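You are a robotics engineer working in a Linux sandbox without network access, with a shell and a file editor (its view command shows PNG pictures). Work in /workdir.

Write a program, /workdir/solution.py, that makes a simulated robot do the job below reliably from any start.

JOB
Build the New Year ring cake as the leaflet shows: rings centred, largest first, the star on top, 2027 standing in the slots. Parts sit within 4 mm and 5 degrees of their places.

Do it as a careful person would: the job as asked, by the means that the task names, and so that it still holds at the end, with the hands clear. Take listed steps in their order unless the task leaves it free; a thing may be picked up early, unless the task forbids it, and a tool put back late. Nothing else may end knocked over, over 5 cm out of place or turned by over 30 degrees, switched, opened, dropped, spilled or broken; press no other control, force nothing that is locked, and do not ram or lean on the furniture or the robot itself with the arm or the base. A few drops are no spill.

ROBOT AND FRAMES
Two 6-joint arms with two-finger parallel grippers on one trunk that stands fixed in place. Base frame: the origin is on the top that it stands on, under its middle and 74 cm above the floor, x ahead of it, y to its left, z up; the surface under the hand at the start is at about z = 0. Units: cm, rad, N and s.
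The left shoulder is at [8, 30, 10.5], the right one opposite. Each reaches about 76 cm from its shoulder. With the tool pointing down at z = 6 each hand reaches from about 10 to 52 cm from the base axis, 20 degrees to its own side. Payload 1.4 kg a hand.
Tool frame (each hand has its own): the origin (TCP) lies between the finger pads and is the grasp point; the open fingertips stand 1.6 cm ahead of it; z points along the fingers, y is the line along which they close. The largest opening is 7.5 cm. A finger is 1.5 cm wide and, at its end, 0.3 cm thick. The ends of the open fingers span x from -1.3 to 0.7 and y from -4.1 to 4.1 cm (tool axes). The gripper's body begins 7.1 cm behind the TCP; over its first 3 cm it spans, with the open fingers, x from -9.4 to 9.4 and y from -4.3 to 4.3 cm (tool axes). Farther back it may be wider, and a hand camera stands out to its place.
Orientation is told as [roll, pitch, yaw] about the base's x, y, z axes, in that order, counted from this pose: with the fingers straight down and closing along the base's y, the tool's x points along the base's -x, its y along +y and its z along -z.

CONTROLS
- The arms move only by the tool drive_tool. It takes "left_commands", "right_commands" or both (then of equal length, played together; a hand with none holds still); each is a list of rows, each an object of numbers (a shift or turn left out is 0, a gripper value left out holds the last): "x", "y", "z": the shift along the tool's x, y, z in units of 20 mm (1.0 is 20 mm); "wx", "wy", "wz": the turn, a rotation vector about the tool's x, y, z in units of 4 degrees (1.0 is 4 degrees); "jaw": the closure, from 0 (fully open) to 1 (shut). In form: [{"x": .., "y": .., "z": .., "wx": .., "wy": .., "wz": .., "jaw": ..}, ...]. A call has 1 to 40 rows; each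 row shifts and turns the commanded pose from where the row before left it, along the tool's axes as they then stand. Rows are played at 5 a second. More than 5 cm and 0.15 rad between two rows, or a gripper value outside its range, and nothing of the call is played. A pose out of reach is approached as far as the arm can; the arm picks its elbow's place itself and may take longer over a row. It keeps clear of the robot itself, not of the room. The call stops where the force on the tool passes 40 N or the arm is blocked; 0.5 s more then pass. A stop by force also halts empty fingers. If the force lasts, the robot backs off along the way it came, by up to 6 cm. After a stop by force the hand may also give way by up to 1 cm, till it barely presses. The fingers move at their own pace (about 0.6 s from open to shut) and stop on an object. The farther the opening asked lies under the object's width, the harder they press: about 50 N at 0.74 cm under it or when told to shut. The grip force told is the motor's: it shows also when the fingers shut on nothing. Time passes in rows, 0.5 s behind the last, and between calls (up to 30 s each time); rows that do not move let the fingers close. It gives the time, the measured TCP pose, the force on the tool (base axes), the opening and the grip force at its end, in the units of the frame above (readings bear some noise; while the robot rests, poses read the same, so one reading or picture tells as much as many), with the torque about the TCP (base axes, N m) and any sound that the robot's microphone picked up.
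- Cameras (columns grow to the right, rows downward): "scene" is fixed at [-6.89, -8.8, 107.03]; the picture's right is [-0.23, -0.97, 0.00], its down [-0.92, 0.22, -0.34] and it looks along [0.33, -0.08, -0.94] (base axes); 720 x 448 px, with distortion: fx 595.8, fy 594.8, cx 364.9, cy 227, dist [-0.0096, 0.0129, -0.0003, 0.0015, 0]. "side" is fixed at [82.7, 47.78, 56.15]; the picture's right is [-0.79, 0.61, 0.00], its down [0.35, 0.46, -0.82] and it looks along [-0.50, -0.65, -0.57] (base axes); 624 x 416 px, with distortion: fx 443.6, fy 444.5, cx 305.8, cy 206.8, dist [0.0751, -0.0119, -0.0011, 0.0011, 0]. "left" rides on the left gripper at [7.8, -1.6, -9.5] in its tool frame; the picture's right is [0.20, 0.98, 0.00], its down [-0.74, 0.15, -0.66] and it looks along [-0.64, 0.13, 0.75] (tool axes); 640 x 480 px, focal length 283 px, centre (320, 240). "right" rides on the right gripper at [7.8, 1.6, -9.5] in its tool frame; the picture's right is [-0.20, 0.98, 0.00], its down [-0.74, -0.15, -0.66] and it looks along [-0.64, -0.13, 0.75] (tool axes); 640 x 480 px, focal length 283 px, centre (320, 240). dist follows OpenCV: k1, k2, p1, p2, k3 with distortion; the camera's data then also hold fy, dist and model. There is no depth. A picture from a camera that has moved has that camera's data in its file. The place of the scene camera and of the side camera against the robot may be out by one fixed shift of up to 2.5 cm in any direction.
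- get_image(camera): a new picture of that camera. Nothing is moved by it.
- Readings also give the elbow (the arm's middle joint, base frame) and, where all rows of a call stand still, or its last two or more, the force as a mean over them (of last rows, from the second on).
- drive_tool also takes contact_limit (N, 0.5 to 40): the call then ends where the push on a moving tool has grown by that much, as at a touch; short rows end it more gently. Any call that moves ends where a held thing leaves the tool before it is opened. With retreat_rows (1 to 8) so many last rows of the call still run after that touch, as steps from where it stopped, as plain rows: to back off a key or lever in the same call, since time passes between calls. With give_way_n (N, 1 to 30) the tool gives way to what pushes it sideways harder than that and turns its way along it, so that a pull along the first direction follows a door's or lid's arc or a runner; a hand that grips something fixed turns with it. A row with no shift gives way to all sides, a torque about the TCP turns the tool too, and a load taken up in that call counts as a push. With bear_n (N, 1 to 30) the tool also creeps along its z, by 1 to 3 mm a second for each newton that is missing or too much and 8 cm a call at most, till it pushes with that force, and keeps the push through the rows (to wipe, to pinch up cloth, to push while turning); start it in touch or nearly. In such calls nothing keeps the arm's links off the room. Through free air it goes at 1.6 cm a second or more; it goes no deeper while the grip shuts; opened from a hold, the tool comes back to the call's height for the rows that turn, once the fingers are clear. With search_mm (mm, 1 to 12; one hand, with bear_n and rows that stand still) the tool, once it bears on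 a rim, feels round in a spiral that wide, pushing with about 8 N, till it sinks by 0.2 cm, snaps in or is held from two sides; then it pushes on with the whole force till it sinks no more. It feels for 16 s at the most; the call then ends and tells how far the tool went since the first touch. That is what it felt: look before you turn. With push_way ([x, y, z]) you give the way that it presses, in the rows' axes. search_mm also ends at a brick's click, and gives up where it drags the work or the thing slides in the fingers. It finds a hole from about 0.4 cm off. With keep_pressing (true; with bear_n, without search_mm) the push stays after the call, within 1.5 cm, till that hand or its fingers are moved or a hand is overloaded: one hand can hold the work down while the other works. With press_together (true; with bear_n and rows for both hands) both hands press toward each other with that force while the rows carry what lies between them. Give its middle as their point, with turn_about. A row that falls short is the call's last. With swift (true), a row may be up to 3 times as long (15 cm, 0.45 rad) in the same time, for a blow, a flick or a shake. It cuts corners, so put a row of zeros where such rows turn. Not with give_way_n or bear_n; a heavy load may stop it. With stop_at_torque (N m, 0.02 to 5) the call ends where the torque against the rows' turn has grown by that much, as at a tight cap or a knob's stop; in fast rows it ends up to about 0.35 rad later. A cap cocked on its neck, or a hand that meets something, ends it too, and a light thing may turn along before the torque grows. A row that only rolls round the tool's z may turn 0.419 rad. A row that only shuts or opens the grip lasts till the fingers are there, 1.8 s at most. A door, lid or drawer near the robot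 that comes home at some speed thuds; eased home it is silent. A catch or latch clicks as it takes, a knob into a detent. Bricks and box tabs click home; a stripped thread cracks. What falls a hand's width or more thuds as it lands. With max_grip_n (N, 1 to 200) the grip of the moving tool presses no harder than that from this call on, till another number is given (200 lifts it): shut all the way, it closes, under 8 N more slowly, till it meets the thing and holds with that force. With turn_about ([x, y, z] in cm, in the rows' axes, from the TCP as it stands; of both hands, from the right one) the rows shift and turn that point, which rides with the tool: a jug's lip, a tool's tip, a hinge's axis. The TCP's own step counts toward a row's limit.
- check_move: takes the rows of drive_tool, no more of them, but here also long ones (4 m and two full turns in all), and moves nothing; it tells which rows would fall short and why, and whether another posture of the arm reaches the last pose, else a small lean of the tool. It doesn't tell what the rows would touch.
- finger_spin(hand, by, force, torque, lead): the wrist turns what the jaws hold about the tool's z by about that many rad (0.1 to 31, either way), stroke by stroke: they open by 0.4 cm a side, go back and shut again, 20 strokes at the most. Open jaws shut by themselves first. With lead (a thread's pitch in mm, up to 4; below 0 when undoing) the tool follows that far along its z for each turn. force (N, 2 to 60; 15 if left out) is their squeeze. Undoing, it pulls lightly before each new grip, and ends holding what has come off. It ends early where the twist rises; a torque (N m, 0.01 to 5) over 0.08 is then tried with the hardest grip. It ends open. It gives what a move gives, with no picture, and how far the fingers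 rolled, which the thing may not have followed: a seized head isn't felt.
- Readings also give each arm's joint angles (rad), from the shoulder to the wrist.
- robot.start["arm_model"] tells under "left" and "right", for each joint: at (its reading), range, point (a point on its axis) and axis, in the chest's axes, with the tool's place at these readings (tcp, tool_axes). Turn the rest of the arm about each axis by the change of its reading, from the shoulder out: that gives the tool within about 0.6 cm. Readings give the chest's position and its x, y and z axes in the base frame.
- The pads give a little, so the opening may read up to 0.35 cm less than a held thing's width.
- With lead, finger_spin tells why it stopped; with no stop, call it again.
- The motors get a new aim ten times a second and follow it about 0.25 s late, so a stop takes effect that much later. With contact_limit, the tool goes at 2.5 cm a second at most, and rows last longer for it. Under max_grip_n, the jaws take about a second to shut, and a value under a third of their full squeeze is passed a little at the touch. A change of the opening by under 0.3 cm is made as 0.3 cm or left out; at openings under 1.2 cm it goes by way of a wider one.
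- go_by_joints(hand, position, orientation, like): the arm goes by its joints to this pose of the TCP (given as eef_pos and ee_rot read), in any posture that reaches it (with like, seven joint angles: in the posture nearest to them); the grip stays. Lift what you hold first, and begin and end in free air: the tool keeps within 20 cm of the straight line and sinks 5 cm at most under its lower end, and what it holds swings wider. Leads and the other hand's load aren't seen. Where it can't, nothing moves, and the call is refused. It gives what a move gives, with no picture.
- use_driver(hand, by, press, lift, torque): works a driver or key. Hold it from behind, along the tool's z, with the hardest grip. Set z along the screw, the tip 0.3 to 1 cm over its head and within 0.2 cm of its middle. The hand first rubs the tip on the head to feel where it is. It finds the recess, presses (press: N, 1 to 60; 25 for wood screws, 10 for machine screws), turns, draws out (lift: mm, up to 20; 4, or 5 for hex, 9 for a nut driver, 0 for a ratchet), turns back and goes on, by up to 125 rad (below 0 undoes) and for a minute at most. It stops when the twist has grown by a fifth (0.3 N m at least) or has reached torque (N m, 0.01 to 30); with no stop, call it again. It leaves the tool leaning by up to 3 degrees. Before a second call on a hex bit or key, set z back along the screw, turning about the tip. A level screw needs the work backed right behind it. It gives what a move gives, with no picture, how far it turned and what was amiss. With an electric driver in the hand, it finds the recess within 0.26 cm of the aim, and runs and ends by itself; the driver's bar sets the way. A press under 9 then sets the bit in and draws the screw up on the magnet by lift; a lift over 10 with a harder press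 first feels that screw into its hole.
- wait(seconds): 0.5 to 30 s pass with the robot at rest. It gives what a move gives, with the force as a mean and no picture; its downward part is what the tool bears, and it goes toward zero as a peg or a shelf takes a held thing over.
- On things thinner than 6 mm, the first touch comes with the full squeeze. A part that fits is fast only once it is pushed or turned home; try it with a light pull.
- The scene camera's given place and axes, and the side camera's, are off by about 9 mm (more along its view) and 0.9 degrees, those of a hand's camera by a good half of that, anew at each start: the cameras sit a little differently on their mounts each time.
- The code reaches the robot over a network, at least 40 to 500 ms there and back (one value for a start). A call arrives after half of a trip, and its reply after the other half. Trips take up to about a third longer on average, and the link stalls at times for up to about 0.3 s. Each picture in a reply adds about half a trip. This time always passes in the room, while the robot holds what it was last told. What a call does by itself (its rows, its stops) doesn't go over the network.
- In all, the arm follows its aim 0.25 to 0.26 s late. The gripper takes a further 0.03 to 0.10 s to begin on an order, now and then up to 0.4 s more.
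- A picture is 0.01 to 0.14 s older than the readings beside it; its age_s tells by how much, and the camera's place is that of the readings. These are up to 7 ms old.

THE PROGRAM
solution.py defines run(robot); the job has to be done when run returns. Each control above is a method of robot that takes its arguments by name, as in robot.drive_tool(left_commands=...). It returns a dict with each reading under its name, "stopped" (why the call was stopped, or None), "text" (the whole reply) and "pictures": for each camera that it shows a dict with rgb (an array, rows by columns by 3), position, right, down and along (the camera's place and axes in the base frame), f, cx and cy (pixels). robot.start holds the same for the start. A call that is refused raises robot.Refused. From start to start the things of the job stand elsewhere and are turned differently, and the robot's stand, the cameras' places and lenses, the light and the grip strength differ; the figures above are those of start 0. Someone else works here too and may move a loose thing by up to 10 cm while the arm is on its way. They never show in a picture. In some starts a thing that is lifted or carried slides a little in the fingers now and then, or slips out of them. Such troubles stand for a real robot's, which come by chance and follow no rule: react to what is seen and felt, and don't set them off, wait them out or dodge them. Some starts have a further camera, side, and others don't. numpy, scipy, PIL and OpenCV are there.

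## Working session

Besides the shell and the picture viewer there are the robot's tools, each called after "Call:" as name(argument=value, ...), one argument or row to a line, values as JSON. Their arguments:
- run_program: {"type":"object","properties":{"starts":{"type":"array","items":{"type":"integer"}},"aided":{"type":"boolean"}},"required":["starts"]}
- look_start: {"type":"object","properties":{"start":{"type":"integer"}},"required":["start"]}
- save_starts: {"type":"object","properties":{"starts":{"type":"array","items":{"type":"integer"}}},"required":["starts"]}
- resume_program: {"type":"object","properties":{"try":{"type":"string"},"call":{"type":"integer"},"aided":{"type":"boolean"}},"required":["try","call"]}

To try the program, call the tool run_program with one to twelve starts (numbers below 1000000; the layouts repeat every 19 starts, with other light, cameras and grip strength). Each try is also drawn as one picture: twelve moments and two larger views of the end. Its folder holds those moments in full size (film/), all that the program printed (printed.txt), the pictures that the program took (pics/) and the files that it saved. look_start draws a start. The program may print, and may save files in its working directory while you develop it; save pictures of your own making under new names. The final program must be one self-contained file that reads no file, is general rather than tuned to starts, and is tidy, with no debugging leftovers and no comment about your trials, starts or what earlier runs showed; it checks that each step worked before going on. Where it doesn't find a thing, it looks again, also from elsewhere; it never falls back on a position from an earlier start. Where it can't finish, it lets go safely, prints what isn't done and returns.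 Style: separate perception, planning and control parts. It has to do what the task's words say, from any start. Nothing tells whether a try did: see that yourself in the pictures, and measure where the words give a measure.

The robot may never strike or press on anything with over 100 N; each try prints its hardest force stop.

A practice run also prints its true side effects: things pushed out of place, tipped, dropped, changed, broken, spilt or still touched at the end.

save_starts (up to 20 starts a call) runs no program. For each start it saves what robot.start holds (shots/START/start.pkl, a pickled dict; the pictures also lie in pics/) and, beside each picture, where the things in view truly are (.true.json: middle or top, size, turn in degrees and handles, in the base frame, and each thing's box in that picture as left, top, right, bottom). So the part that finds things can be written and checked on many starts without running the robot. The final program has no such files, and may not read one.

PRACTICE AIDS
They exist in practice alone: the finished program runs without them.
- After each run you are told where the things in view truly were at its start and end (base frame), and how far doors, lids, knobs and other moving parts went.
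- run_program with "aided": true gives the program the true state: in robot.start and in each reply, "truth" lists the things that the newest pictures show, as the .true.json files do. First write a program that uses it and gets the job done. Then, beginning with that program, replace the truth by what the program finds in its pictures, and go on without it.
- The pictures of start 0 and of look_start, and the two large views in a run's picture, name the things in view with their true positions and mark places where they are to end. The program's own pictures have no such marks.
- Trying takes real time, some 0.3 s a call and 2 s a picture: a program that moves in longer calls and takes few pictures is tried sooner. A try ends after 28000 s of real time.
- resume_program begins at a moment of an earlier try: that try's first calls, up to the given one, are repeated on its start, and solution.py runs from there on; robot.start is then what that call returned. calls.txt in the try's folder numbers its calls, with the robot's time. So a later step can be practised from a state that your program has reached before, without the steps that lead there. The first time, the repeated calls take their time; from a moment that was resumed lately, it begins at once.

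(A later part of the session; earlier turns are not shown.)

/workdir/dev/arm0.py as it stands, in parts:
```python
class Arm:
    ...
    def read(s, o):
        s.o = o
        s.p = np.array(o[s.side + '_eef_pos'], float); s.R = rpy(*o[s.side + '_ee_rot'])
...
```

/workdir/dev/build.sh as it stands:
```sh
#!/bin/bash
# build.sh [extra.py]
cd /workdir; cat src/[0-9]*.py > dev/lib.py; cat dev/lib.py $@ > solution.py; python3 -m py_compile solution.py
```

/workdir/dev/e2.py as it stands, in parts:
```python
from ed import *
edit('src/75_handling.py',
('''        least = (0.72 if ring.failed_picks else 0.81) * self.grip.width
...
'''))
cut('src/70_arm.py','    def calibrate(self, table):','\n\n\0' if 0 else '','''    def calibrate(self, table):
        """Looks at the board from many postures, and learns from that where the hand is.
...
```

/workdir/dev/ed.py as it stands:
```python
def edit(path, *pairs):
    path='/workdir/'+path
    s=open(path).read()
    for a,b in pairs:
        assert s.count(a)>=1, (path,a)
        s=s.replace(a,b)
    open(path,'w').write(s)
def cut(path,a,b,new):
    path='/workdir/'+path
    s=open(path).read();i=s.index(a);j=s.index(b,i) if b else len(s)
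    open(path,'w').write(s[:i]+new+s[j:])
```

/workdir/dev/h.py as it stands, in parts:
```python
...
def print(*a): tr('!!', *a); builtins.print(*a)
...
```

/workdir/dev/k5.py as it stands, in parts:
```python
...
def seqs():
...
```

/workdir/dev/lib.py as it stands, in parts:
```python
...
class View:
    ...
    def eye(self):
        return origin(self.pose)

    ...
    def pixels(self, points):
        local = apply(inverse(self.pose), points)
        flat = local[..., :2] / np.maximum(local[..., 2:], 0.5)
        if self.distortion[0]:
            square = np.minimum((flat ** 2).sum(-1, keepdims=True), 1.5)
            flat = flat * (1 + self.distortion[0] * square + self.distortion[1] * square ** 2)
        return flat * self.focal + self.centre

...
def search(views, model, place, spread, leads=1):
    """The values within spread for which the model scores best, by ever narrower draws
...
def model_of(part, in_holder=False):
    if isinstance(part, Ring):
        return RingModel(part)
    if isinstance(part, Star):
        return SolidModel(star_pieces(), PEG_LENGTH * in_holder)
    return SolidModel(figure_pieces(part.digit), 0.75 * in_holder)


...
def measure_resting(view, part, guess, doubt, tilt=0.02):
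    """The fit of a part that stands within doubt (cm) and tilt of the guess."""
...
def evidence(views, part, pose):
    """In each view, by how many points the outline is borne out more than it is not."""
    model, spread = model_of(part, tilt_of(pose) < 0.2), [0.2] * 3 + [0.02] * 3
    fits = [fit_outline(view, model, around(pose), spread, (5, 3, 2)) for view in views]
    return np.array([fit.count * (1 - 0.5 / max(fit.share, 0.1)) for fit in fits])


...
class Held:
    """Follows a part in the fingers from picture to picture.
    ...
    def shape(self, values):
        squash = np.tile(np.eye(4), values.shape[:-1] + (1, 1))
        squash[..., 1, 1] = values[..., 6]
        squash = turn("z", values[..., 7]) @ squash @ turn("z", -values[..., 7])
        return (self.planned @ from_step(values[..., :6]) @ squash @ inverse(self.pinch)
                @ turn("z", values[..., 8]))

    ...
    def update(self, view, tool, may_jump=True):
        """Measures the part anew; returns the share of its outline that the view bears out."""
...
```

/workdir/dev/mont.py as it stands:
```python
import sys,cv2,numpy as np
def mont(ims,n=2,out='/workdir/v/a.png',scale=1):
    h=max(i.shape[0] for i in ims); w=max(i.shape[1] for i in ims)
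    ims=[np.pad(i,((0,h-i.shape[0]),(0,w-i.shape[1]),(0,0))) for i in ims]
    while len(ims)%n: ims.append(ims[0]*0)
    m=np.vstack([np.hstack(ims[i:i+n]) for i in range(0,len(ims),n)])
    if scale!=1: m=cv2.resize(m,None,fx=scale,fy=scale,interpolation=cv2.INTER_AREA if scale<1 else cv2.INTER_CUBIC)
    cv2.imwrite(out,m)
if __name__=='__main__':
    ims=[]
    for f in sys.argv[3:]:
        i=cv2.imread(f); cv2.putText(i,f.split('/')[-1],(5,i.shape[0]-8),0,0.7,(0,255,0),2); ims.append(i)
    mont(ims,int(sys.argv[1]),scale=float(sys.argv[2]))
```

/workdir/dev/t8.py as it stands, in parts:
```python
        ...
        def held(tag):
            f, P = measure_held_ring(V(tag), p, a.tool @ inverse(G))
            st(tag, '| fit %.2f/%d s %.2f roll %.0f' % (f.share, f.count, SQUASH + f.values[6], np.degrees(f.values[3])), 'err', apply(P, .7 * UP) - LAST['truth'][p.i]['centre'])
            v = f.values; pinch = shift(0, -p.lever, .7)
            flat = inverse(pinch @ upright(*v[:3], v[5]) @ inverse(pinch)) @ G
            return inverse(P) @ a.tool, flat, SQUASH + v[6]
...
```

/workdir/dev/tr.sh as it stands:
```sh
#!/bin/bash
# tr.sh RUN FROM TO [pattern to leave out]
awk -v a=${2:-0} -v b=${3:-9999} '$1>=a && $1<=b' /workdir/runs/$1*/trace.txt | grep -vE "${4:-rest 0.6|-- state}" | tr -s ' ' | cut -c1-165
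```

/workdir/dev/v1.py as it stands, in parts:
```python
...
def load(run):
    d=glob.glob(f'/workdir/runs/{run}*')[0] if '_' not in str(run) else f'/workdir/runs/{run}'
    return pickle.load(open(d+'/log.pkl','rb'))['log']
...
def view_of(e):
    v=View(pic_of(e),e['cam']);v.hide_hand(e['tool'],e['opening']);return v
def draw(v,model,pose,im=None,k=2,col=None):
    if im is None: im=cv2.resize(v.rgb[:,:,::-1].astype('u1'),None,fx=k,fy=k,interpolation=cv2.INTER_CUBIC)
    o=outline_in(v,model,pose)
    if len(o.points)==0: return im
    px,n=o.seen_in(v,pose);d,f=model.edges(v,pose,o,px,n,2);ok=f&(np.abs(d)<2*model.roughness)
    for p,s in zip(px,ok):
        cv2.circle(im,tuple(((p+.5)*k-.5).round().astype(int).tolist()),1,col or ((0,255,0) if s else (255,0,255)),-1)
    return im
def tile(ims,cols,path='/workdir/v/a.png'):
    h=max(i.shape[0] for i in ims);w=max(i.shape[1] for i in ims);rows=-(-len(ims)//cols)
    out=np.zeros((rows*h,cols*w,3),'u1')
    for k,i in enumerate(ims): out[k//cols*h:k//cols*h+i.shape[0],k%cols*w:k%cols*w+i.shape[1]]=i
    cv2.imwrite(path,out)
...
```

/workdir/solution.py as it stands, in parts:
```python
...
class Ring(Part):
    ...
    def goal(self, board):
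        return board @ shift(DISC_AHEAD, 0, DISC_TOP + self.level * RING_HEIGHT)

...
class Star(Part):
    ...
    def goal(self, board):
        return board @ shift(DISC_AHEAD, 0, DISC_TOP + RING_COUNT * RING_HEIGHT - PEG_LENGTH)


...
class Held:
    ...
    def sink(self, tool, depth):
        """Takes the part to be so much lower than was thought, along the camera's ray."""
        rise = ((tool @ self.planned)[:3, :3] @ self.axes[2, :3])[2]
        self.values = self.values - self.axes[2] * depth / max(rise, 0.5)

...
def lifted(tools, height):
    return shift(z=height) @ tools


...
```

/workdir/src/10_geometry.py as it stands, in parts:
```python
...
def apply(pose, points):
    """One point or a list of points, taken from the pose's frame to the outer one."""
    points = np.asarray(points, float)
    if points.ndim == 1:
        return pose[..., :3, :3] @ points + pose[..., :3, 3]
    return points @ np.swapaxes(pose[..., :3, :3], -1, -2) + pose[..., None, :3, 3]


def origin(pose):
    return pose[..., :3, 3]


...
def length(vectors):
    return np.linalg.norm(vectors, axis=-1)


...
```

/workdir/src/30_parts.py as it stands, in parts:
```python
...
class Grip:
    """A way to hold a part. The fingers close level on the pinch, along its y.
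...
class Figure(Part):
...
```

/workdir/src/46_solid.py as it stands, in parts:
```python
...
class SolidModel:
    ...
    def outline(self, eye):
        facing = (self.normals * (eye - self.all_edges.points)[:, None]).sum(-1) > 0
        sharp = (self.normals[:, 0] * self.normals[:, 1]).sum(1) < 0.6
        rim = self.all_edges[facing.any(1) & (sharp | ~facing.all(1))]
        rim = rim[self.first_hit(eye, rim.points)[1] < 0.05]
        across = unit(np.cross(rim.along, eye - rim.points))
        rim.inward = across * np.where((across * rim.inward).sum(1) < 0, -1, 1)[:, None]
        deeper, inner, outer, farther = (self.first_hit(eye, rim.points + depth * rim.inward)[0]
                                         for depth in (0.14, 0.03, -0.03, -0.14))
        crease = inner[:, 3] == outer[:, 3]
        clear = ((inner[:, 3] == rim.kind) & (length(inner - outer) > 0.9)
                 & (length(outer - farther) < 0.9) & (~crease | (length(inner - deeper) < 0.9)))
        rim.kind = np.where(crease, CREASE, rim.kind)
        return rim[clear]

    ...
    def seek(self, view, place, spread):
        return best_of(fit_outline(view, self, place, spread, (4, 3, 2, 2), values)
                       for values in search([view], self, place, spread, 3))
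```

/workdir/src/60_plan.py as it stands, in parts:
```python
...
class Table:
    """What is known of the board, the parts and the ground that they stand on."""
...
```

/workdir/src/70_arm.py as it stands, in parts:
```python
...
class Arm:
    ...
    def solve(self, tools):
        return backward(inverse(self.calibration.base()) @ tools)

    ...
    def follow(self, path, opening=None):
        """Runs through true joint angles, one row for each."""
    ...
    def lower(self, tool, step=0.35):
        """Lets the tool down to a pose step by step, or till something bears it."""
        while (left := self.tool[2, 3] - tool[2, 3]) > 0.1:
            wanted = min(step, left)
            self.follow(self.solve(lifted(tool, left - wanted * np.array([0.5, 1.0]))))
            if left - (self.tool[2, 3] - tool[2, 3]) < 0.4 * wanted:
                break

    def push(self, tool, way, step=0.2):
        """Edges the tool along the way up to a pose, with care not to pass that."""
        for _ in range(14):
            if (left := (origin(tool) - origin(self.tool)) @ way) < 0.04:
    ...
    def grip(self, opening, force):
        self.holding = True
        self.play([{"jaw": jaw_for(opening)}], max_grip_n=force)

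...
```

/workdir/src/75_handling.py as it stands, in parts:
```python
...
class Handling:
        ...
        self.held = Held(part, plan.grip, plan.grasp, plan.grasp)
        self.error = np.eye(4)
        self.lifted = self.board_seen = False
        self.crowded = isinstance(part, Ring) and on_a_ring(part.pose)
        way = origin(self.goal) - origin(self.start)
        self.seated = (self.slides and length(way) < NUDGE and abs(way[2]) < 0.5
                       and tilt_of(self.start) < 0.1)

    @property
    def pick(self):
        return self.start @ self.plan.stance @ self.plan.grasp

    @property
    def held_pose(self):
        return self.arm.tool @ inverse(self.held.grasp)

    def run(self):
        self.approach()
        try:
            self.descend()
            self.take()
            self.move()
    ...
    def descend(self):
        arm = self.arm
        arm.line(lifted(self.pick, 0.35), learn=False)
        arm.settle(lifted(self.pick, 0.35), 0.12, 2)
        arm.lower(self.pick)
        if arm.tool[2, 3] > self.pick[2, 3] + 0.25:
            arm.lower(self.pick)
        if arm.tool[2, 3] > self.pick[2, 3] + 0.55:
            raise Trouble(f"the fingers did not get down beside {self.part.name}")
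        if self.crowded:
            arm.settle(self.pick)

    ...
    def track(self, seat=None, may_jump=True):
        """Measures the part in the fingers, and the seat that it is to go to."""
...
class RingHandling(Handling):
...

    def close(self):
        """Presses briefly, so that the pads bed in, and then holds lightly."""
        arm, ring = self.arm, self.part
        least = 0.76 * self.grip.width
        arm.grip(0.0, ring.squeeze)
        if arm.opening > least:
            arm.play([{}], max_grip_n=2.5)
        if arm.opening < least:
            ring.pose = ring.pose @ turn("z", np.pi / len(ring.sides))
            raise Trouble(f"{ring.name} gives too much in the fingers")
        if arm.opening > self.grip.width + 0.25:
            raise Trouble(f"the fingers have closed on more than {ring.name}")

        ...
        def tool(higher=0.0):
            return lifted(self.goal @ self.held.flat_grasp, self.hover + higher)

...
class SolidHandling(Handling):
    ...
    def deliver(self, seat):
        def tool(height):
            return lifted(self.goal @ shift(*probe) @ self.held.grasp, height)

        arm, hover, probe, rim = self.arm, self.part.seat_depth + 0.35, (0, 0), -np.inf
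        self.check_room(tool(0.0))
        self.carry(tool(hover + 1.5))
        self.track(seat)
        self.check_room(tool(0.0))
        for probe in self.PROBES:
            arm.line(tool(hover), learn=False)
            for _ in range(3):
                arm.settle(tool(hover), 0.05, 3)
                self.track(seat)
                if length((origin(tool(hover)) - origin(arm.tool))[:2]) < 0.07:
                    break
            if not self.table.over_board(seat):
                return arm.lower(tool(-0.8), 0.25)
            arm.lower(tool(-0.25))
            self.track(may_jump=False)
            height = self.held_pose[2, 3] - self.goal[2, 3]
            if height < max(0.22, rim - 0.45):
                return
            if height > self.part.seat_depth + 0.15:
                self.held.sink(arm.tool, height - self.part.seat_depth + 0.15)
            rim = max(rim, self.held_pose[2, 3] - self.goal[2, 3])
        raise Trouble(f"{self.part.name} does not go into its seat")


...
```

```bash
cd /workdir; dev/tr.sh 054_start315 1800 1975 "seat|state" | head -48; cd dev; export OMP_NUM_THREADS=1; grep -n "rest 0.4" ../runs/054_start315/trace.txt | tail -2
```

```text
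1803 #227 held 0.75 0.81/30 [ 0.01 0. 0.14 -0.01 -0. -0. 1. ] err [ 0.06 -0.24 -0.14] T0/1 OFF [0. 0.2] z0.0 T1 Y1
1808 #228 rest 0.5 0.75/160 step [ 0.08 0.29 -0.36] err [ 0.28 -0.05 -0.28] T0/0 OFF [-0.1 0.3] z-0.1 T0 Y1
1808 judged [ 0.01 0.23 -0.35] board 1.00/27
1808 a figure 2 left cost 0.2 width 0.8 pitch -0.0 [17.41 6.23 0.76] -> [29.72 12.03 1.2 ]
1815 #229 rest 1.5 0.77/54 step [ 0.27 -0.12 0.02] err [ 0.1 -0.28 -0.02] T0/0 
1823 #230 rest 0.4 0.60/48 step [0.19 0.59 0.02] err [ 0.29 0.34 -0. ] T0/0 
1828 lowered to -0.10 [-0.1 1.6 1. ]
1830 #231 held 0.45 0.78/8 [-0.09 -0. 0.28 -0. 0. -0. 1. ] err [ 0.29 0.38 -0. ] T0/1 
1833 #232 held 0.79 0.78/7 [-0.56 0.06 0.57 -0.02 0.03 0.01 1. ] err [-0.04 0.01 0.29] T1/1 
1839 #233 held 0.72 0.78/8 [-0.58 0.01 0.58 -0. 0.03 0. 1. ] err [0.1 0.06 0.13] T0/2 OFF [0.15 0.28] z2.4 T2 Y0
1845 #234 held 0.78 0.78/8 [-0.57 0. 0.58 -0.01 0.03 0. 1. ] err [0.06 0.17 0.03] T0/1 OFF [ 0.05 -0.32] z0.9 T1 Y1
1849 #235 held 0.68 0.78/7 [-0.57 -0.01 0.58 -0.01 0.03 0. 1. ] err [0.1 0.08 0.04] T0/1 OFF [ 0.05 -0.22] z0.9 T1 Y1
1852 #236 held 0.60 0.78/7 [-0.23 0.06 0.3 0.02 0.03 -0. 1. ] err [-0.11 0.45 -0.14] T1/1 OFF [-0.05 -0.22] z0.9 T1 Y1
1855 lowered to 0.72 [ 3. -1.4 6.2]
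1855 #237 held 0.73 0.78/8 [-0.23 0.01 0.3 -0. 0.03 0. 1. ] err [-0.05 0.38 -0.19] T1/2 OFF [ 0.15 -0.52] z0.7 T2 Y1
1860 #238 held 0.55 0.78/8 [-0.23 -0.02 0.3 -0.01 0.03 0. 1. ] err [ 0.09 0.43 -0.16] T0/1 OFF [-0.15 -0.52] z1.2 T1 Y0
1865 #239 held 0.50 0.78/8 [-0.23 -0. 0.3 -0. 0.03 0. 1. ] err [ 0.01 0.52 -0.2 ] T0/1 OFF [-0.15 -0.62] z1.3 T1 Y1
1869 lowered to 0.57 [ 2.4 -0.2 7.4]
1869 #240 held 0.59 0.78/7 [-0.21 -0.03 0.29 -0.01 0.02 0. 1. ] err [ 0.04 0.47 -0.27] T0/3 OFF [-0.15 -0.32] z0.5 T3 Y1
1874 #241 held 0.52 0.78/8 [-0.23 -0.01 0.31 -0. 0.02 0. 1. ] err [-0.01 0.61 -0.21] T0/4 OFF [ 0.05 -0.72] z1.1 T4 Y1
1878 lowered to 0.57 [ 2.9 -2.1 6.8]
1878 #242 held 0.70 0.78/8 [-0.24 0.02 0.31 -0. 0.03 0. 1. ] err [ 0.01 0.56 -0.28] T0/5 OFF [ 0.05 -0.62] z0.4 T5 Y1
1883 #243 held 0.60 0.78/8 [-0.25 0.04 0.3 0.02 0.04 -0. 1. ] err [-0.1 0.7 -0.27] T1/5 OFF [-0.35 -0.72] z0.9 T5 Y1
1887 #244 held 0.51 0.78/8 [-0.25 -0.01 0.29 -0.01 0.04 0. 1. ] err [ 0.16 0.6 -0.25] T1/5 OFF [-0.25 -0.62] z1.1 T5 Y1
1891 #245 held 0.65 0.78/7 [-0.25 -0.03 0.29 -0.01 0.04 0. 1. ] err [ 0.11 0.59 -0.27] T0/5 OFF [-0.25 -0.72] z1.2 T5 Y0
1894 lowered to 0.76 [ 2.1 -2.5 5.7]
1894 #246 held 0.00 0.78/7 [-0.25 -0. 0.29 -0. 0.04 0. 1. ] err [ 0.1 0.63 -0.27] T0/5 OFF [-0.25 -0.82] z0.7 T5 Y0
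1899 #247 held 0.52 0.78/8 [-0.25 0.02 0.29 0. 0.04 0. 1. ] err [ 0.02 0.65 -0.19] T0/5 OFF [-0.05 -0.62] z1.1 T5 Y0
1904 #248 held 0.55 0.78/8 [-0.25 0.01 0.3 -0. 0.04 0. 1. ] err [-0.01 0.69 -0.26] T0/5 OFF [-0.05 -0.52] z1.2 T5 Y0
1908 lowered to 0.49 [-0.1 0.3 5.8]
1908 #249 held 0.48 0.78/8 [-0.25 0. 0.3 -0. 0.04 0. 1. ] err [ 0.03 0.57 -0.35] T0/5 OFF [-0.05 -0.42] z0.4 T5 Y0
1914 #250 held 0.53 0.78/7 [-0.26 -0.02 0.29 -0.01 0.04 0. 1. ] err [ 0.1 0.56 -0.24] T0/5 OFF [-0.25 -0.82] z1.0 T5 Y1
1918 #251 held 0.61 0.78/8 [-0.25 0.01 0.29 -0. 0.04 0. 1. ] err [ 0.04 0.65 -0.23] T0/5 OFF [-0.15 -1.02] z1.3 T5 Y1
1922 lowered to 0.55 [ 2.4 -2.1 6. ]
1922 #252 held 0.61 0.78/8 [-0.26 -0.01 0.29 -0.01 0.04 0. 1. ] err [ 0.04 0.61 -0.26] T0/5 OFF [-0.05 -1.02] z0.5 T5 Y0
1926 #253 held 0.55 0.78/7 [-0.27 0.06 0.28 0.03 0.05 -0. 1. ] err [-0.07 0.64 -0.26] T2/5 OFF [ 0.15 -0.82] z1.2 T5 Y1
1930 #254 held 0.60 0.78/8 [-0.93 0.01 0.76 0. 0.06 0. 1. ] err [ 0.07 -0.11 0.18] T1/5 OFF [ 0.45 -0.72] z1.2 T5 Y0
1934 #255 held 0.55 0.78/8 [-0.93 0.02 0.76 0. 0.06 0. 1. ] err [ 0.04 -0.09 0.15] T0/5 OFF [ 0.25 -0.02] z0.8 T5 Y1
1938 lowered to 1.19 [ 2.8 -3.5 8. ]
1938 #256 held 0.47 0.78/8 [-0.93 0. 0.76 0. 0.06 0. 1. ] err [ 0.11 -0. 0.17] T0/5 OFF [ 0.35 -0.12] z0.7 T5 Y0
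1943 #257 held 0.55 0.78/8 [-1.21 -0.03 0.35 -0.01 0.05 0. 1. ] err [ 0.12 -0.25 -0.25] T0/5 OFF [-0.45 0.38] z1.1 T5 Y0
1946 #258 held 0.60 0.78/8 [-1.22 -0.02 0.35 -0.01 0.05 0. 1. ] err [ 0.1 -0.23 -0.31] T0/5 OFF [-0.45 0.18] z1.2 T5 Y1
1950 lowered to 0.74 [ 1.7 -1.2 5.3]
1950 #259 held 0.65 0.78/8 [-1.24 -0.02 0.37 -0.01 0.05 0. 1. ] err [ 0.16 -0.34 -0.3 ] T0/5 OFF [-0.45 0.28] z0.7 T5 Y1
1955 #260 held 0.69 0.78/8 [-1.09 -0.01 0.22 -0.01 0.09 0.01 1. ] err [-0.11 -0.47 -0.29] T2/4 OFF [-11.85 -4.82] z2.1 T4 Y-25
1960 #261 held 0.57 0.78/8 [-1.09 -0.01 0.22 -0.01 0.1 0. 1. ] err [-0.09 -0.34 -0.25] T0/2 OFF [-11.75 -4.92] z0.8 T2 Y-26
1965 lowered to 1.26 [ 0.3 -4.7 7.3]
1970 a figure 2 left cost 1.2 width 0.8 pitch -0.3 [17.95 6.68 0.8 ] -> [29.72 12.03 1.2 ]
464:1762     #218 rest 0.4  0.75/131 step [ 0.05 -0.08 -0.02] err [ 0.03 -0.19 -0.21] T0/0 
491:1823     #230 rest 0.4  0.60/48 step [0.19 0.59 0.02] err [ 0.29  0.34 -0.  ] T0/0 
```

```bash
cd /workdir; python3 - <<'E'
import glob,re,numpy as np
for d in sorted(glob.glob('runs/049*/trace.txt')+glob.glob('runs/054*/trace.txt')+glob.glob('runs/051*/trace.txt')):
    L=open(d).read().split('\n');cur=None;out=[]
    for l in L:
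        if ' cost ' in l or 'look_at' in l:
            if cur and cur['s']: out.append(cur)
            m=re.search(r'a figure (\d) .*width (\S+)',l);cur=dict(d=m[1]+('e' if float(m[2])>1 else ''),s=[],h=[],low=0) if m else None
        if not cur: continue
        m=re.search(r'rest (1.5|0.4) +(\S+) step \[(.*?)\]',l)
        if m: cur['s'].append('%s:%+.0f'%(m[2],10*float(m[3].split()[1])))
        m=re.search(r'held (\S+) \S+ \[(.*?)\]',l)
        if m: cur['h'].append('%.0f'%(10*float(m[2].split()[0])))
        cur['low']+='lowered' in l
    for c in out:
        if c['low']>2 or any(abs(int(x))>2 for x in c['h']) or (len(c['s'])>1 and abs(int(c['s'][1].split(':')[1]))>2): print(d[5:17],c['d'],*c['s'],'| x',*c['h'][:14],'| low',c['low'])
    print(d[5:17],len(out))
E
```

```text
049_start210 4
049_start211 0 0.58/55:+2 0.75/83:+2 | x 3 3 3 3 3 3 3 3 3 3 3 3 3 3 | low 4
049_start211 0 0.87/74:-1 0.64/61:-4 | x -1 -1 -1 -1 -1 -1 | low 2
049_start211 0 0.80/70:+2 0.76/173:-6 | x 0 0 0 -0 0 | low 2
049_start211 0 0.85/149:-2 0.78/54:-0 | x -0 -0 -0 -0 -0 -0 -0 -0 -0 -0 -0 -0 -0 -0 | low 7
049_start211 10
049_start215 4
049_start219 0
049_start220 0 0.83/75:+9 0.87/93:-0 | x -0 -0 -0 -0 -0 -0 -0 2 2 3 3 3 3 3 | low 5
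049_start220 4
049_start222 0 0.75/102:-0 0.86/113:-1 | x -0 -0 -0 -0 -0 -0 -0 -0 -0 -0 -0 | low 3
049_start222 4
049_start223 7 0.68/70:+3 0.68/66:+0 | x 2 2 0 0 0 0 0 0 0 0 0 0 0 0 | low 4
049_start223 2 0.88/70:-1 0.79/79:-1 | x 1 1 1 1 1 1 1 1 1 1 1 1 1 1 | low 4
049_start223 4
049_start226 4
051_start210 0
051_start215 0
051_start219 0
051_start222 0
051_start223 0
051_start226 0
054_start304 7 0.72/68:+1 0.68/71:-1 | x 0 0 0 0 0 0 0 0 0 | low 3
054_start304 4
054_start307 4
054_start309 4
054_start310 4
054_start312 0
054_start313 0
054_start314 0 0.77/121:-1 0.72/105:-1 | x 0 0 0 0 0 0 0 0 0 0 0 0 0 0 | low 6
054_start314 6
054_start315 2 0.77/54:-1 0.60/48:+6 | x -1 -6 -6 -6 -6 -2 -2 -2 -2 -2 -2 -2 -2 -2 | low 10
054_start315 2
054_start316 2 0.87/53:-0 0.70/57:+6 | x -1 -1 -1 -1 -1 0 0 0 0 0 0 0 0 0 | low 10
054_start316 4
054_start319 7 0.65/64:-0 0.61/63:-1 | x 3 3 3 2 1 1 1 | low 2
054_start319 7 0.62/77:+5 0.73/38:-6 | x | low 1
054_start319 9
054_start320 2 0.86/81:-1 0.75/82:-1 | x 1 1 1 1 1 1 1 1 | low 3
054_start320 4
054_start322 0
```

```bash
cd /workdir/dev; export OMP_NUM_THREADS=1; ./build.sh; grep -E "a figure 2 .*cost" -A8 ../runs/054_start316/trace.txt | grep -B2 -A6 '0.70/57' | cut -c1-150; cat > f6.py <<'E'
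from v1 import *
ims=[]
L=load('054_start315');F=Figure('2',0);m=model_of(F,True)
e=L[229];g=e['poses'][e['part']];f1=measure_resting(view_of(e),F,g,1.5)
v=view_of(L[230]);fs=[measure_resting(v,F,f1.pose,d) for d in(.4,.1)]
for f in fs: print(origin(f.pose)-origin(f1.pose),f.share,f.count,f.support,evidence([view_of(e),v],F,f.pose))
def crop(v,m,p):
    im=draw(v,m,p,k=4);c=(v.pixels(apply(p,F.centre))*4).astype(int);return im[max(c[1]-320,0):c[1]+320,max(c[0]-150,0):c[0]+150]
ims=[crop(view_of(e),m,f1.pose)]+[crop(v,m,f.pose) for f in fs]
for i in (235,236):
    e=L[i];h=Held.__new__(Held);h.planned,h.pinch=e['planned'],e['pinch'];ims.append(crop(view_of(e),model_of(F),e['tool']@h.shape(e['after'])))
tile(ims,5)
E
python3 f6.py
```

```text
1455 a figure 2 right cost 1.4 width 0.8 pitch -0.0 [ 23.44 -30.01   0.7 ] -> [ 32.97 -23.45   1.2 ]
1465     #216 rest 1.5  0.87/53 step [ 0.18 -0.03  0.03] err [ 0.31 -5.91 -0.07] T0/0 
1468     #217 rest 0.4  0.70/57 step [-0.1   0.59 -0.04] err [ 0.23 -5.29 -0.11] T0/0 
1473     lowered to -0.06 [ 0.7 -1.2  2.2]
1475    ** MOVED chocolate figure seven [19.5, -11.8, 3.7] -89.0 -> [20.6, -11.8, 1.4] -100.0 tilt 111
1475    ** MOVED two0 [19.6, -17.8, 3.7] -89.0 -> [20.6, -17.8, 3.6] -100.0 tilt 24
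1475     #218 held 0.00 0.72/43 [-0.06 -0.    0.11 -0.    0.    0.    1.  ] err [-2.02 -4.92 -0.01] T0/27 
1479    ** MOVED chocolate figure zero [19.6, -29.9, 3.7] -98.0 -> [19.6, -29.8, 9.6] -98.0 tilt 0
1479     #219 held 0.38 0.72/43 [-0.06 -0.    0.11 -0.    0.    0.    1.  ] err [-3.05 -4.79  8.07] T0/110 
[0.19 0.6  0.  ] 0.6265060240963856 52 24.297042917623177 [-10.    6.5]
[-0.05 -0.01  0.04] 0.7631578947368421 58 35.07125377652969 [18.  18.5]
```

View /workdir/v/a.png

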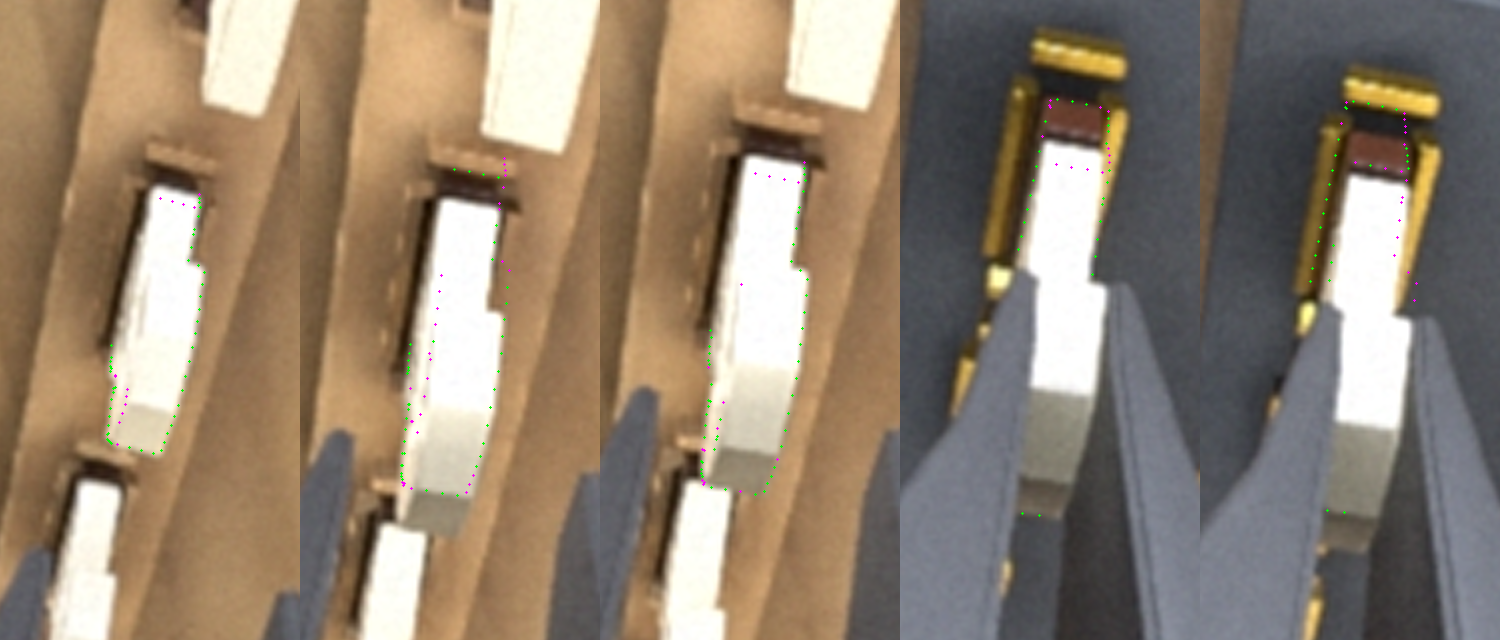

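```bash
cd /workdir; export OMP_NUM_THREADS=1; cat > /tmp/e.py <<'E'
import sys,re; sys.path.insert(0,'dev')
from ed import edit,cut
edit('src/46_solid.py',('''        clear = ((inner[:, 3] == rim.kind) & (length(inner - outer) > 0.9)
                 & (length(outer - farther) < 0.9) & (~crease | (length(inner - deeper) < 0.9)))
''','''        wide = np.where(crease, np.maximum(length(outer - farther), length(inner - deeper)) < 0.9,
                        outer[:, 3] == farther[:, 3])
        clear = (inner[:, 3] == rim.kind) & (length(inner - outer) > 0.9) & wide
'''),("for values in search([view], self, place, spread, 3))","for values in [None, *search([view], self, place, spread, 3)])"))
E
python3 /tmp/e.py; cd dev; ./build.sh; cat > f7.py <<'E'
from v1 import *
import os,time
runs=['054_start315','049_start211','049_start220','049_start223','054_start314','054_start319','054_start320','054_start304','054_start309','049_start222'][int(sys.argv[1])::2]
parts=Table([np.eye(4)]*2).parts
for run in runs:
    L=load(run);seqs=[]
    for i,e in enumerate(L):
        if 'held' in e and e['part']>=10:
            if seqs and seqs[-1][-1]==i-1 and np.allclose(L[i-1]['planned'],e['planned']) : seqs[-1].append(i)
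            else: seqs.append([i])
    for s in seqs:
        e=L[s[0]];p=parts[e['part']];flat=e['opening']<1.2
        g=Grip(e['pinch'],.8 if flat else 3.3,0,0,());h=Held(p,g,np.eye(4),np.eye(4));h.planned=e['planned'];h.values=e['held'].copy();new=[];sh=[]
        for i in s[:14]:
            e=L[i];sh.append(h.update(view_of(e),e['tool']));new.append(h.values.copy())
        new=np.array(new);old=np.array([L[i]['after'] for i in s[:14]])
        d=np.abs(new-old)[:,[0,2]].max()
        print(run[-3:],s[0],p.name[-4:],'d%.2f sh %.2f'%(d,np.mean(sh)),*(['\n   new x',*['%.0f'%(10*x) for x in new[:,0]],' z',*['%.0f'%(10*x) for x in new[:,2]],'\n   old x',*['%.0f'%(10*x) for x in old[:,0]],' z',*['%.0f'%(10*x) for x in old[:,2]]] if d>.15 else []),flush=True)
E
timeout 500 python3 f7.py 0 > /tmp/o0 & timeout 500 python3 f7.py 1 > /tmp/o1; wait; cat /tmp/o0 /tmp/o1 | awk '/^   /{print; next} {printf "%s; ", $0} /x/{print ""}'
```

```text
315 219 star d0.01 sh 0.70; 315 231 re 2 d0.52 sh 0.66 ;    new x -6 -6 -6 -6 -6 -6 -6 -6 -6 -7 -7 -7 -8 -8  z 6 5 5 5 5 5 6 6 6 5 5 5 6 6 
   old x -1 -6 -6 -6 -6 -2 -2 -2 -2 -2 -2 -2 -3 -2  z 3 6 6 6 6 3 3 3 3 3 3 3 3 3
220 155 star d0.01 sh 0.70; 220 165 star d0.00 sh 0.70; 220 171 re 2 d0.07 sh 0.60; 220 181 re 0 d0.40 sh 0.74 ;    new x -0 -0 -0 -0 -0 -0 -0 -0 -0 -0 -0 -0 -0 -0  z 1 1 1 1 1 1 1 1 1 1 0 0 0 0 
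   old x -0 -0 -0 -0 -0 -0 -0 2 2 3 3 3 3 3  z 1 1 1 1 1 1 1 -4 -3 -2 -2 -2 -2 -2
220 202 re 2 d0.02 sh 0.68; 220 212 re 7 d0.01 sh 0.65; 314 139 star d0.00 sh 0.78; 314 161 re 0 d0.06 sh 0.73; 314 187 re 7 d0.03 sh 0.72; 314 197 re 2 d0.05 sh 0.67; 314 207 re 2 d0.02 sh 0.71; 320 152 star d0.00 sh 0.78; 320 163 re 7 d0.02 sh 0.63; 320 171 re 2 d0.01 sh 0.67; 320 182 re 0 d0.01 sh 0.70; 320 190 re 2 d0.02 sh 0.69; 309 135 star d0.63 sh 0.79 ;    new x 1 1 0 1 1 1 1 1 1 1  z 4 4 3 3 2 2 2 2 2 2 
   old x 1 1 0 1 1 7 7 7 7 7  z 4 4 3 3 2 -1 -1 -1 -1 -1
309 148 re 7 d0.00 sh 0.76; 309 158 re 2 d0.00 sh 0.80; 309 168 re 0 d0.01 sh 0.77; 309 176 re 2 d0.00 sh 0.64; 309 190 star d0.02 sh 0.76; 309 203 star d1.08 sh 0.80 ;    new x 1 1 1 1 1 1 1 1 1 1 1 1 2 2  z -0 -0 -0 -0 -0 -0 -0 -0 -0 -0 -0 -0 -0 -0 
   old x 1 1 1 1 1 1 12 12 12 12 12 12 12 12  z -0 -0 -0 -0 -0 -0 -9 -9 -9 -9 -9 -9 -9 -9
211 143 star d0.00 sh 0.81; 211 150 star d0.00 sh 0.77; 211 162 re 2 d0.02 sh 0.66; 211 172 re 7 d0.01 sh 0.83; 211 194 re 0 d0.07 sh 0.65; 211 212 re 0 d0.00 sh 0.59; 211 221 re 0 d0.00 sh 0.63; 211 236 re 2 d0.04 sh 0.67; 211 248 re 0 d0.02 sh 0.71; 223 125 star d0.00 sh 0.82; 223 136 re 0 d0.00 sh 0.76; 223 146 re 7 d0.14 sh 0.67; 223 164 re 2 d0.01 sh 0.57; 223 182 re 2 d0.07 sh 0.58; 319 132 star d0.00 sh 0.78; 319 156 re 0 d0.00 sh 0.71; 319 165 re 2 d0.01 sh 0.74; 319 175 re 7 d0.06 sh 0.71; 304 145 star d0.00 sh 0.84; 304 157 re 7 d0.03 sh 0.75; 304 169 re 2 d0.00 sh 0.67; 304 177 re 0 d0.00 sh 0.73; 304 187 re 2 d0.00 sh 0.66; 222 191 star d0.46 sh 0.79 ;    new x -1 -1 -1 -1 -1 -1 -1 -1 -1 -1 -1 -1 -1 -1  z -1 -1 -1 -1 -1 -1 -1 -1 -1 -1 -1 -1 -1 -1 
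   old x -1 -1 -1 -1 -1 -1 -1 -1 -1 -1 4 4 4 4  z -1 -1 -1 -1 -1 -1 -1 -1 -1 -1 -3 -3 -3 -3
222 209 re 0 d0.00 sh 0.80; 222 223 re 7 d0.06 sh 0.70; 222 232 re 2 d0.03 sh 0.70; 222 242 re 2 d0.02 sh 0.72; 
```

```bash
cd /workdir; grep -A26 '#135 held' runs/054_start309/trace.txt | grep -v "seat" | tr -s ' ' | cut -c1-150; echo; grep -A18 '#206 held' runs/054_start309/trace.txt | grep -v "seat" | tr -s ' ' | cut -c1-150; echo; grep -A14 '#198 held' runs/049_start222/trace.txt | grep -v "seat" | tr -s ' ' | cut -c1-150; echo;  grep -A14 '#185 held' runs/049_start220/trace.txt | grep -v "seat" | tr -s ' ' | cut -c1-150
```

```text
 905 #135 held 0.79 4.25/13 [ 0.08 0.03 0.39 -0.01 0. -0. 1. ] err [0.13 0. 0.07] T0/1 
 908 #136 held 0.82 4.25/12 [ 0.09 0.03 0.39 -0.01 0. -0.01 1. ] err [ 0.16 -0.03 0.08] T0/1 
 914 #137 held 0.76 4.25/12 [ 0.05 0.06 0.25 -0.07 -0.01 -0.02 1. ] err [ 0.16 -0.26 -0.12] T4/4 OFF [-0.3 0.1] z2.4 T4 Y1
 914 #137 rest 0.2 0.70/93 step [ 0.04 -0.02 -0.19] err [ 0.15 -0.28 -0.22] T0/0 
 918 #138 held 0.76 4.25/12 [ 0.06 0.06 0.25 -0.07 0.01 -0.02 1. ] err [ 0.08 -0.15 -0. ] T0/1 OFF [-0.1 0. ] z1.2 T1 Y1
 918 #138 rest 0.2 0.57/75 step [-0.01 -0.02 -0.15] err [ 0.1 -0.23 -0.12] T0/0 
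 921 lowered to 1.60 [10.1 2.3 7.4]
 921 #139 held 0.79 4.25/12 [ 0.06 0.06 0.25 -0.07 0.01 -0.02 1. ] err [ 0.14 -0.11 -0.03] T0/1 OFF [-0.2 -0.1] z1.2 T1 Y1
 927 #140 held 0.69 4.25/12 [ 0.7 -0.03 -0.1 -0.06 0.1 0.01 1. ] err [ 0.59 -0.11 -0.44] T5/0 OFF [-0.7 -0.1] z1.8 T0 Y1
 927 #140 rest 0.2 0.56/75 step [-0.04 0.02 -0.14] err [ 0.07 -0.16 -0.13] T0/0 
 932 #141 held 0.67 4.25/11 [ 0.68 -0.04 -0.09 -0.05 0.1 0.02 1. ] err [ 0.6 -0.13 -0.33] T0/5 OFF [-0.6 0.1] z1.4 T5 Y-1
 932 #141 rest 0.2 0.60/79 step [-0.08 0.01 -0.11] err [ 0.06 -0.14 -0.07] T0/0 
 939 lowered to 0.01 [4.2 2.3 2.9]
 939 #142 held 0.70 4.25/11 [ 0.67 -0.04 -0.08 -0.05 0.1 0.02 1. ] err [ 0.57 -0.14 -0.35] T0/6 OFF [-0.7 0.1] z-0.1 T6 Y-1
 939 #143 held 0.69 4.25/11 [ 0.66 -0.04 -0.08 -0.05 0.1 0.03 1. ] err [ 0.56 -0.14 -0.34] T0/6 OFF [-0.7 0.1] z-0.1 T6 Y-1
 944 #144 held 0.69 4.25/12 [ 0.66 -0.04 -0.06 -0.05 0.1 0.03 1. ] err [ 0.57 -0.12 -0.4 ] T0/6 OFF [-0.5 0.1] z0.1 T6 Y-2
 950 #145 rest 0.5 0.87/153 step [-0.27 -0.05 -0.17] err [ 0.19 -0.18 -0.13] T0/0 OFF [-0.4 0.1] z-0.1 T0 Y-3
 950 judged [-0.3 0.03 -0.2 ] board 0.93/39
 950 -- state 18 call 470
 950 a figure 7 right cost 0.3 width 0.8 pitch -0.0 [ 23.42 -11.54 0.96] -> [ 33.44 -27.47 1.2 ]
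 959 #146 rest 1.5 0.72/64 step [ 0.25 0.07 -0.01] err [0.12 0.24 0.14] T1/0 

1324 #206 held 0.77 4.25/13 [ 0.12 0.02 -0.02 0.01 0.01 0.02 1. ] err [ 0.16 -0.16 -0.11] T1/1 OFF [-0.2 0.2] z0.6 T1 Y-1
1324 #206 rest 0.2 0.49/65 step [-0.06 0.03 -0.14] err [ 0.02 -0.11 -0.14] T0/0 
1329 #207 held 0.79 4.25/13 [ 0.12 0.02 -0.02 0.01 0.01 0.01 1. ] err [ 0.14 -0.18 -0.18] T0/1 OFF [0. 0.1] z1.7 T1 Y-1
1329 #207 rest 0.2 0.64/85 step [-0.03 -0. -0.14] err [ 0.04 -0.15 -0.19] T0/0 
1331 lowered to 1.95 [2.9 1.3 2.6]
1331 #208 held 0.84 4.25/13 [ 0.13 0.02 -0.02 0.01 0.01 0.01 1. ] err [ 0.12 -0.12 -0.14] T0/1 OFF [0.1 0.2] z1.6 T1 Y-1
1337 #209 held 0.37 4.25/13 [ 1.21 0.02 -0.89 0.01 0.01 0.01 1. ] err [ 1.29 -0.27 -0.92] T0/1 OFF [-0.8 0.3] z2.3 T1 Y0
1337 #209 rest 0.2 0.57/77 step [-0.06 0.02 -0.08] err [ 0.07 -0.28 -0.06] T0/0 
1342 #210 held 0.36 4.25/13 [ 1.21 0.02 -0.89 0.01 0.01 0.01 1. ] err [ 1.28 -0.2 -0.91] T0/2 OFF [-0.9 0.2] z2.6 T2 Y-1
1342 #210 rest 0.2 0.61/82 step [-0.03 0.03 -0.1 ] err [ 0.04 -0.11 -0.11] T0/0 
1346 #211 held 0.45 4.25/13 [ 1.21 0.02 -0.89 0.01 0.01 0.01 1. ] err [ 1.22 -0.17 -0.99] T0/1 OFF [-1.1 0.2] z2.2 T1 Y0
1346 #211 rest 0.2 0.54/73 step [-0.07 0.03 -0.08] err [ 0.04 -0.11 -0.1 ] T0/0 
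1352 lowered to 0.86 [-0.7 -0.1 -2.3]
1352 #212 held 0.31 4.25/12 [ 1.21 0.02 -0.89 0.01 0.01 0.01 1. ] err [ 1.17 -0.1 -0.92] T0/2 OFF [-0.9 0.2] z1.4 T2 Y-1

1446 #198 held 0.80 4.22/16 [-0.07 0.02 -0.06 0.05 0.02 0.02 1. ] err [ 0.05 -0.1 -0.11] T0/1 OFF [-0.2 0.3] z1.3 T1 Y-1
1446 #198 rest 0.2 0.53/70 step [-0.06 0.04 -0.09] err [-0.06 -0.14 -0.13] T0/0 
1451 #199 held 0.79 4.22/15 [-0.07 0.02 -0.06 0.05 0.02 0.02 1. ] err [ 0.03 -0.17 -0.04] T0/1 OFF [-0.1 0.2] z1.5 T1 Y-1
1451 #199 rest 0.2 0.58/77 step [-0.05 0.02 -0.14] err [-0.02 -0.18 -0.13] T0/0 
1455 lowered to 1.42 [8.9 3.2 5. ]
1455 #200 held 0.79 4.22/16 [-0.07 0.02 -0.06 0.05 0.02 0.02 1. ] err [ 0.02 -0.17 -0.11] T0/2 OFF [0.1 0.3] z1.1 T2 Y-1
1461 #201 held 0.66 4.22/16 [ 0.39 -0.05 -0.33 0.06 0.07 0.03 1. ] err [ 0.36 -0.13 -0.36] T3/1 OFF [-0.4 0.1] z1.6 T1 Y-1
1461 #201 rest 0.2 0.55/73 step [-0.06 0.06 -0.11] err [-0.07 -0.1 -0.13] T0/0 
1465 #202 held 0.65 4.22/15 [ 0.39 -0.06 -0.32 0.06 0.08 0.03 1. ] err [ 0.4 -0.21 -0.34] T0/4 OFF [-0.4 0.3] z1.4 T4 Y-2
1465 #202 rest 0.2 0.54/71 step [-0.08 0.02 -0.14] err [-0.05 -0.09 -0.11] T0/0 
1473 lowered to 0.12 [2.2 1.5 1.8]

1162 #185 held 0.65 0.78/9 [-0.04 0.02 0.05 -0. -0. -0. 1. ] err [0.1 0.27 0.07] T0/1 OFF [-0.05 -0.11] z0.9 T1 Y1
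1166 #186 held 0.72 0.78/8 [-0.04 0.02 0.05 -0. -0. -0. 1. ] err [ 0.27 0.19 -0.04] T0/1 OFF [-0.25 -0.21] z1.2 T1 Y0
1168 lowered to 1.18 [1. 2.4 0.6]
1168 #187 held 0.73 0.78/8 [-0.04 0.02 0.05 -0. -0. -0. 1. ] err [ 0.18 0.23 -0.06] T0/0 OFF [-0.05 -0.11] z1.1 T0 Y0
1174 #188 held 0.65 0.78/8 [ 0.23 -0.03 -0.35 -0. 0. 0. 1. ] err [ 0.22 0.51 -0.39] T0/1 OFF [ 0.05 -0.41] z1.5 T1 Y0
1178 #189 held 0.72 0.78/8 [ 0.23 -0.03 -0.34 -0. 0. 0. 1. ] err [ 0.21 0.51 -0.4 ] T1/1 OFF [0.25 0.09] z2.0 T1 Y0
1183 #190 held 0.67 0.78/8 [ 0.31 -0.02 -0.23 -0. 0.05 0. 1. ] err [ 0.25 0.53 -0.21] T2/0 OFF [-0.15 -0.51] z1.6 T0 Y0
1186 lowered to 1.01 [3.4 6.9 1.2]
1186 #191 held 0.73 0.78/8 [ 0.31 -0.03 -0.23 -0. 0.05 0. 1. ] err [ 0.28 0.55 -0.25] T0/2 OFF [-0.15 -0.41] z1.2 T2 Y0
1191 #192 held 0.74 0.78/8 [ 0.31 -0.02 -0.23 -0. 0.05 0. 1. ] err [ 0.18 0.52 -0.28] T0/2 OFF [ 0.05 -0.51] z1.4 T2 Y0
```

```bash
cd /workdir; export OMP_NUM_THREADS=1; cat > /tmp/e.py <<'E'
import sys,re; sys.path.insert(0,'dev')
from ed import edit,cut
edit('src/70_arm.py',('''        """Lets the tool down to a pose step by step, or till something bears it."""
        while (left := self.tool[2, 3] - tool[2, 3]) > 0.1:
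            wanted = min(step, left)
            self.follow(self.solve(lifted(tool, left - wanted * np.array([0.5, 1.0]))))
            if left - (self.tool[2, 3] - tool[2, 3]) < 0.4 * wanted:
                break
''','''        """Lets the tool down to a pose step by step, or till something bears it.
        The first step may be lost to the joints' friction."""
        started = False
        while (left := self.tool[2, 3] - tool[2, 3]) > 0.1:
            wanted = min(step, left)
            self.follow(self.solve(lifted(tool, left - wanted * np.array([0.5, 1.0]))))
            if started and left - (self.tool[2, 3] - tool[2, 3]) < 0.4 * wanted:
                break
            started = True
'''))
edit('src/75_handling.py',('''        arm.lower(self.pick)
        if arm.tool[2, 3] > self.pick[2, 3] + 0.25:
            arm.lower(self.pick)
''','''        arm.lower(self.pick)
        if arm.tool[2, 3] > self.pick[2, 3] + 0.3:
            arm.lower(self.pick)
'''),('''            arm.lower(tool(-0.25))
            self.track(may_jump=False)
            height = self.held_pose[2, 3] - self.goal[2, 3]
            if height < max(0.22, rim - 0.45):
                return
            if height > self.part.seat_depth + 0.15:
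                self.held.sink(arm.tool, height - self.part.seat_depth + 0.15)
            rim = max(rim, self.held_pose[2, 3] - self.goal[2, 3])
''','''            arm.lower(tool(-0.25))
            if self.height > depth + 0.1:
                arm.lower(tool(-0.25), 0.25)
            self.track(may_jump=False)
            if self.height < max(0.22, rim - 0.45):
                return
            if self.height > depth + 0.15:
                self.held.sink(arm.tool, min(self.height - depth, 0.3))
            rim = max(rim, min(self.height, depth))
'''),('''        arm, hover, probe, rim = self.arm, self.part.seat_depth + 0.35, (0, 0), -np.inf
''','''        arm, depth = self.arm, self.part.seat_depth
        hover, probe, rim = depth + 0.35, (0, 0), -np.inf
'''),('''    def close(self):
        self.arm.grip(self.grip.width - 0.4''','''    @property
    def height(self):
        return self.held_pose[2, 3] - self.goal[2, 3]

    def close(self):
        self.arm.grip(self.grip.width - 0.4'''))
E
python3 /tmp/e.py; cat src/42_board.py src/44_ring.py | sed -n 1,229p | grep -n "EDGES" ; awk 'length>100{print FILENAME": "FNR": "$0}' src/*.py; dev/build.sh; python3 - <<'E'
import ast,re,collections
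s=open('/workdir/solution.py').read();t=ast.parse(s)
words=collections.Counter(re.findall(r'[A-Za-z_]\w*',s))
names=set()
for n in ast.walk(t):
    if isinstance(n,(ast.FunctionDef,ast.ClassDef)): names.add(n.name)
    if isinstance(n,ast.Name) and isinstance(n.ctx,ast.Store): names.add(n.id)
    if isinstance(n,ast.Attribute) and isinstance(n.ctx,ast.Store): names.add(n.attr)
print([n for n in names if words[n]<2 and not n.startswith('__')])
for f in ast.walk(t):
    if isinstance(f,ast.FunctionDef):
        st={n.id for n in ast.walk(f) if isinstance(n,ast.Name) and isinstance(n.ctx,ast.Store)}|{a.arg for a in f.args.args}
        ld={n.id for n in ast.walk(f) if isinstance(n,ast.Name) and isinstance(n.ctx,ast.Load)}
        if st-ld-{'_','self'}: print(f.name,st-ld-{'_','self'})
E
```

```text
13:    EDGES = (("tip", "nail", 2, (0, 0, 1)), ("nail", "knee", 8, (0, 1, 0)),
22:        for sign, (start, end, count, outward) in itertools.product((-1, 1), self.EDGES):
src/40_view.py: 117:         slopes = np.stack([cv2.Sobel(self.levels, -1, *order) / 4 for order in ((1, 0), (0, 1))], -1)
src/40_view.py: 326:     return mean_shown(view, pixels, view.edge_maps[int(roughly)][(*view.indices(pixels), directions)])
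src/48_parts_seen.py: 125:             view.nearest(view.dough, view.pixels(places[:, None] + ring.centre + circle(count) * radius))
src/60_plan.py: 59:         apart = np.where((aside > 0) & (above > 0), np.hypot(aside, above), np.maximum(aside, above))
src/60_plan.py: 203:                 spots = np.vstack([spots] + [spots_about(origin(top.pose) + up * UP, top.radius, 0.35)
src/60_plan.py: 382:                               inverse(ring.pose) @ tools[cost.argmin()], np.eye(4), goal, cost.min()))
src/60_plan.py: 475:         vias = np.concatenate([best, np.repeat(best, 25, 0) + random.normal(0, spread, (100, 2, 6))])
src/80_builder.py: 143:             part = next((part for part in table.parts if part.lost and part.name == kind.name), None)
['NOTHING']
outline {'eye'}
edges {'outline', 'pose'}
edges {'outline', 'pose'}
edges {'pose'}
refined {'view'}
```

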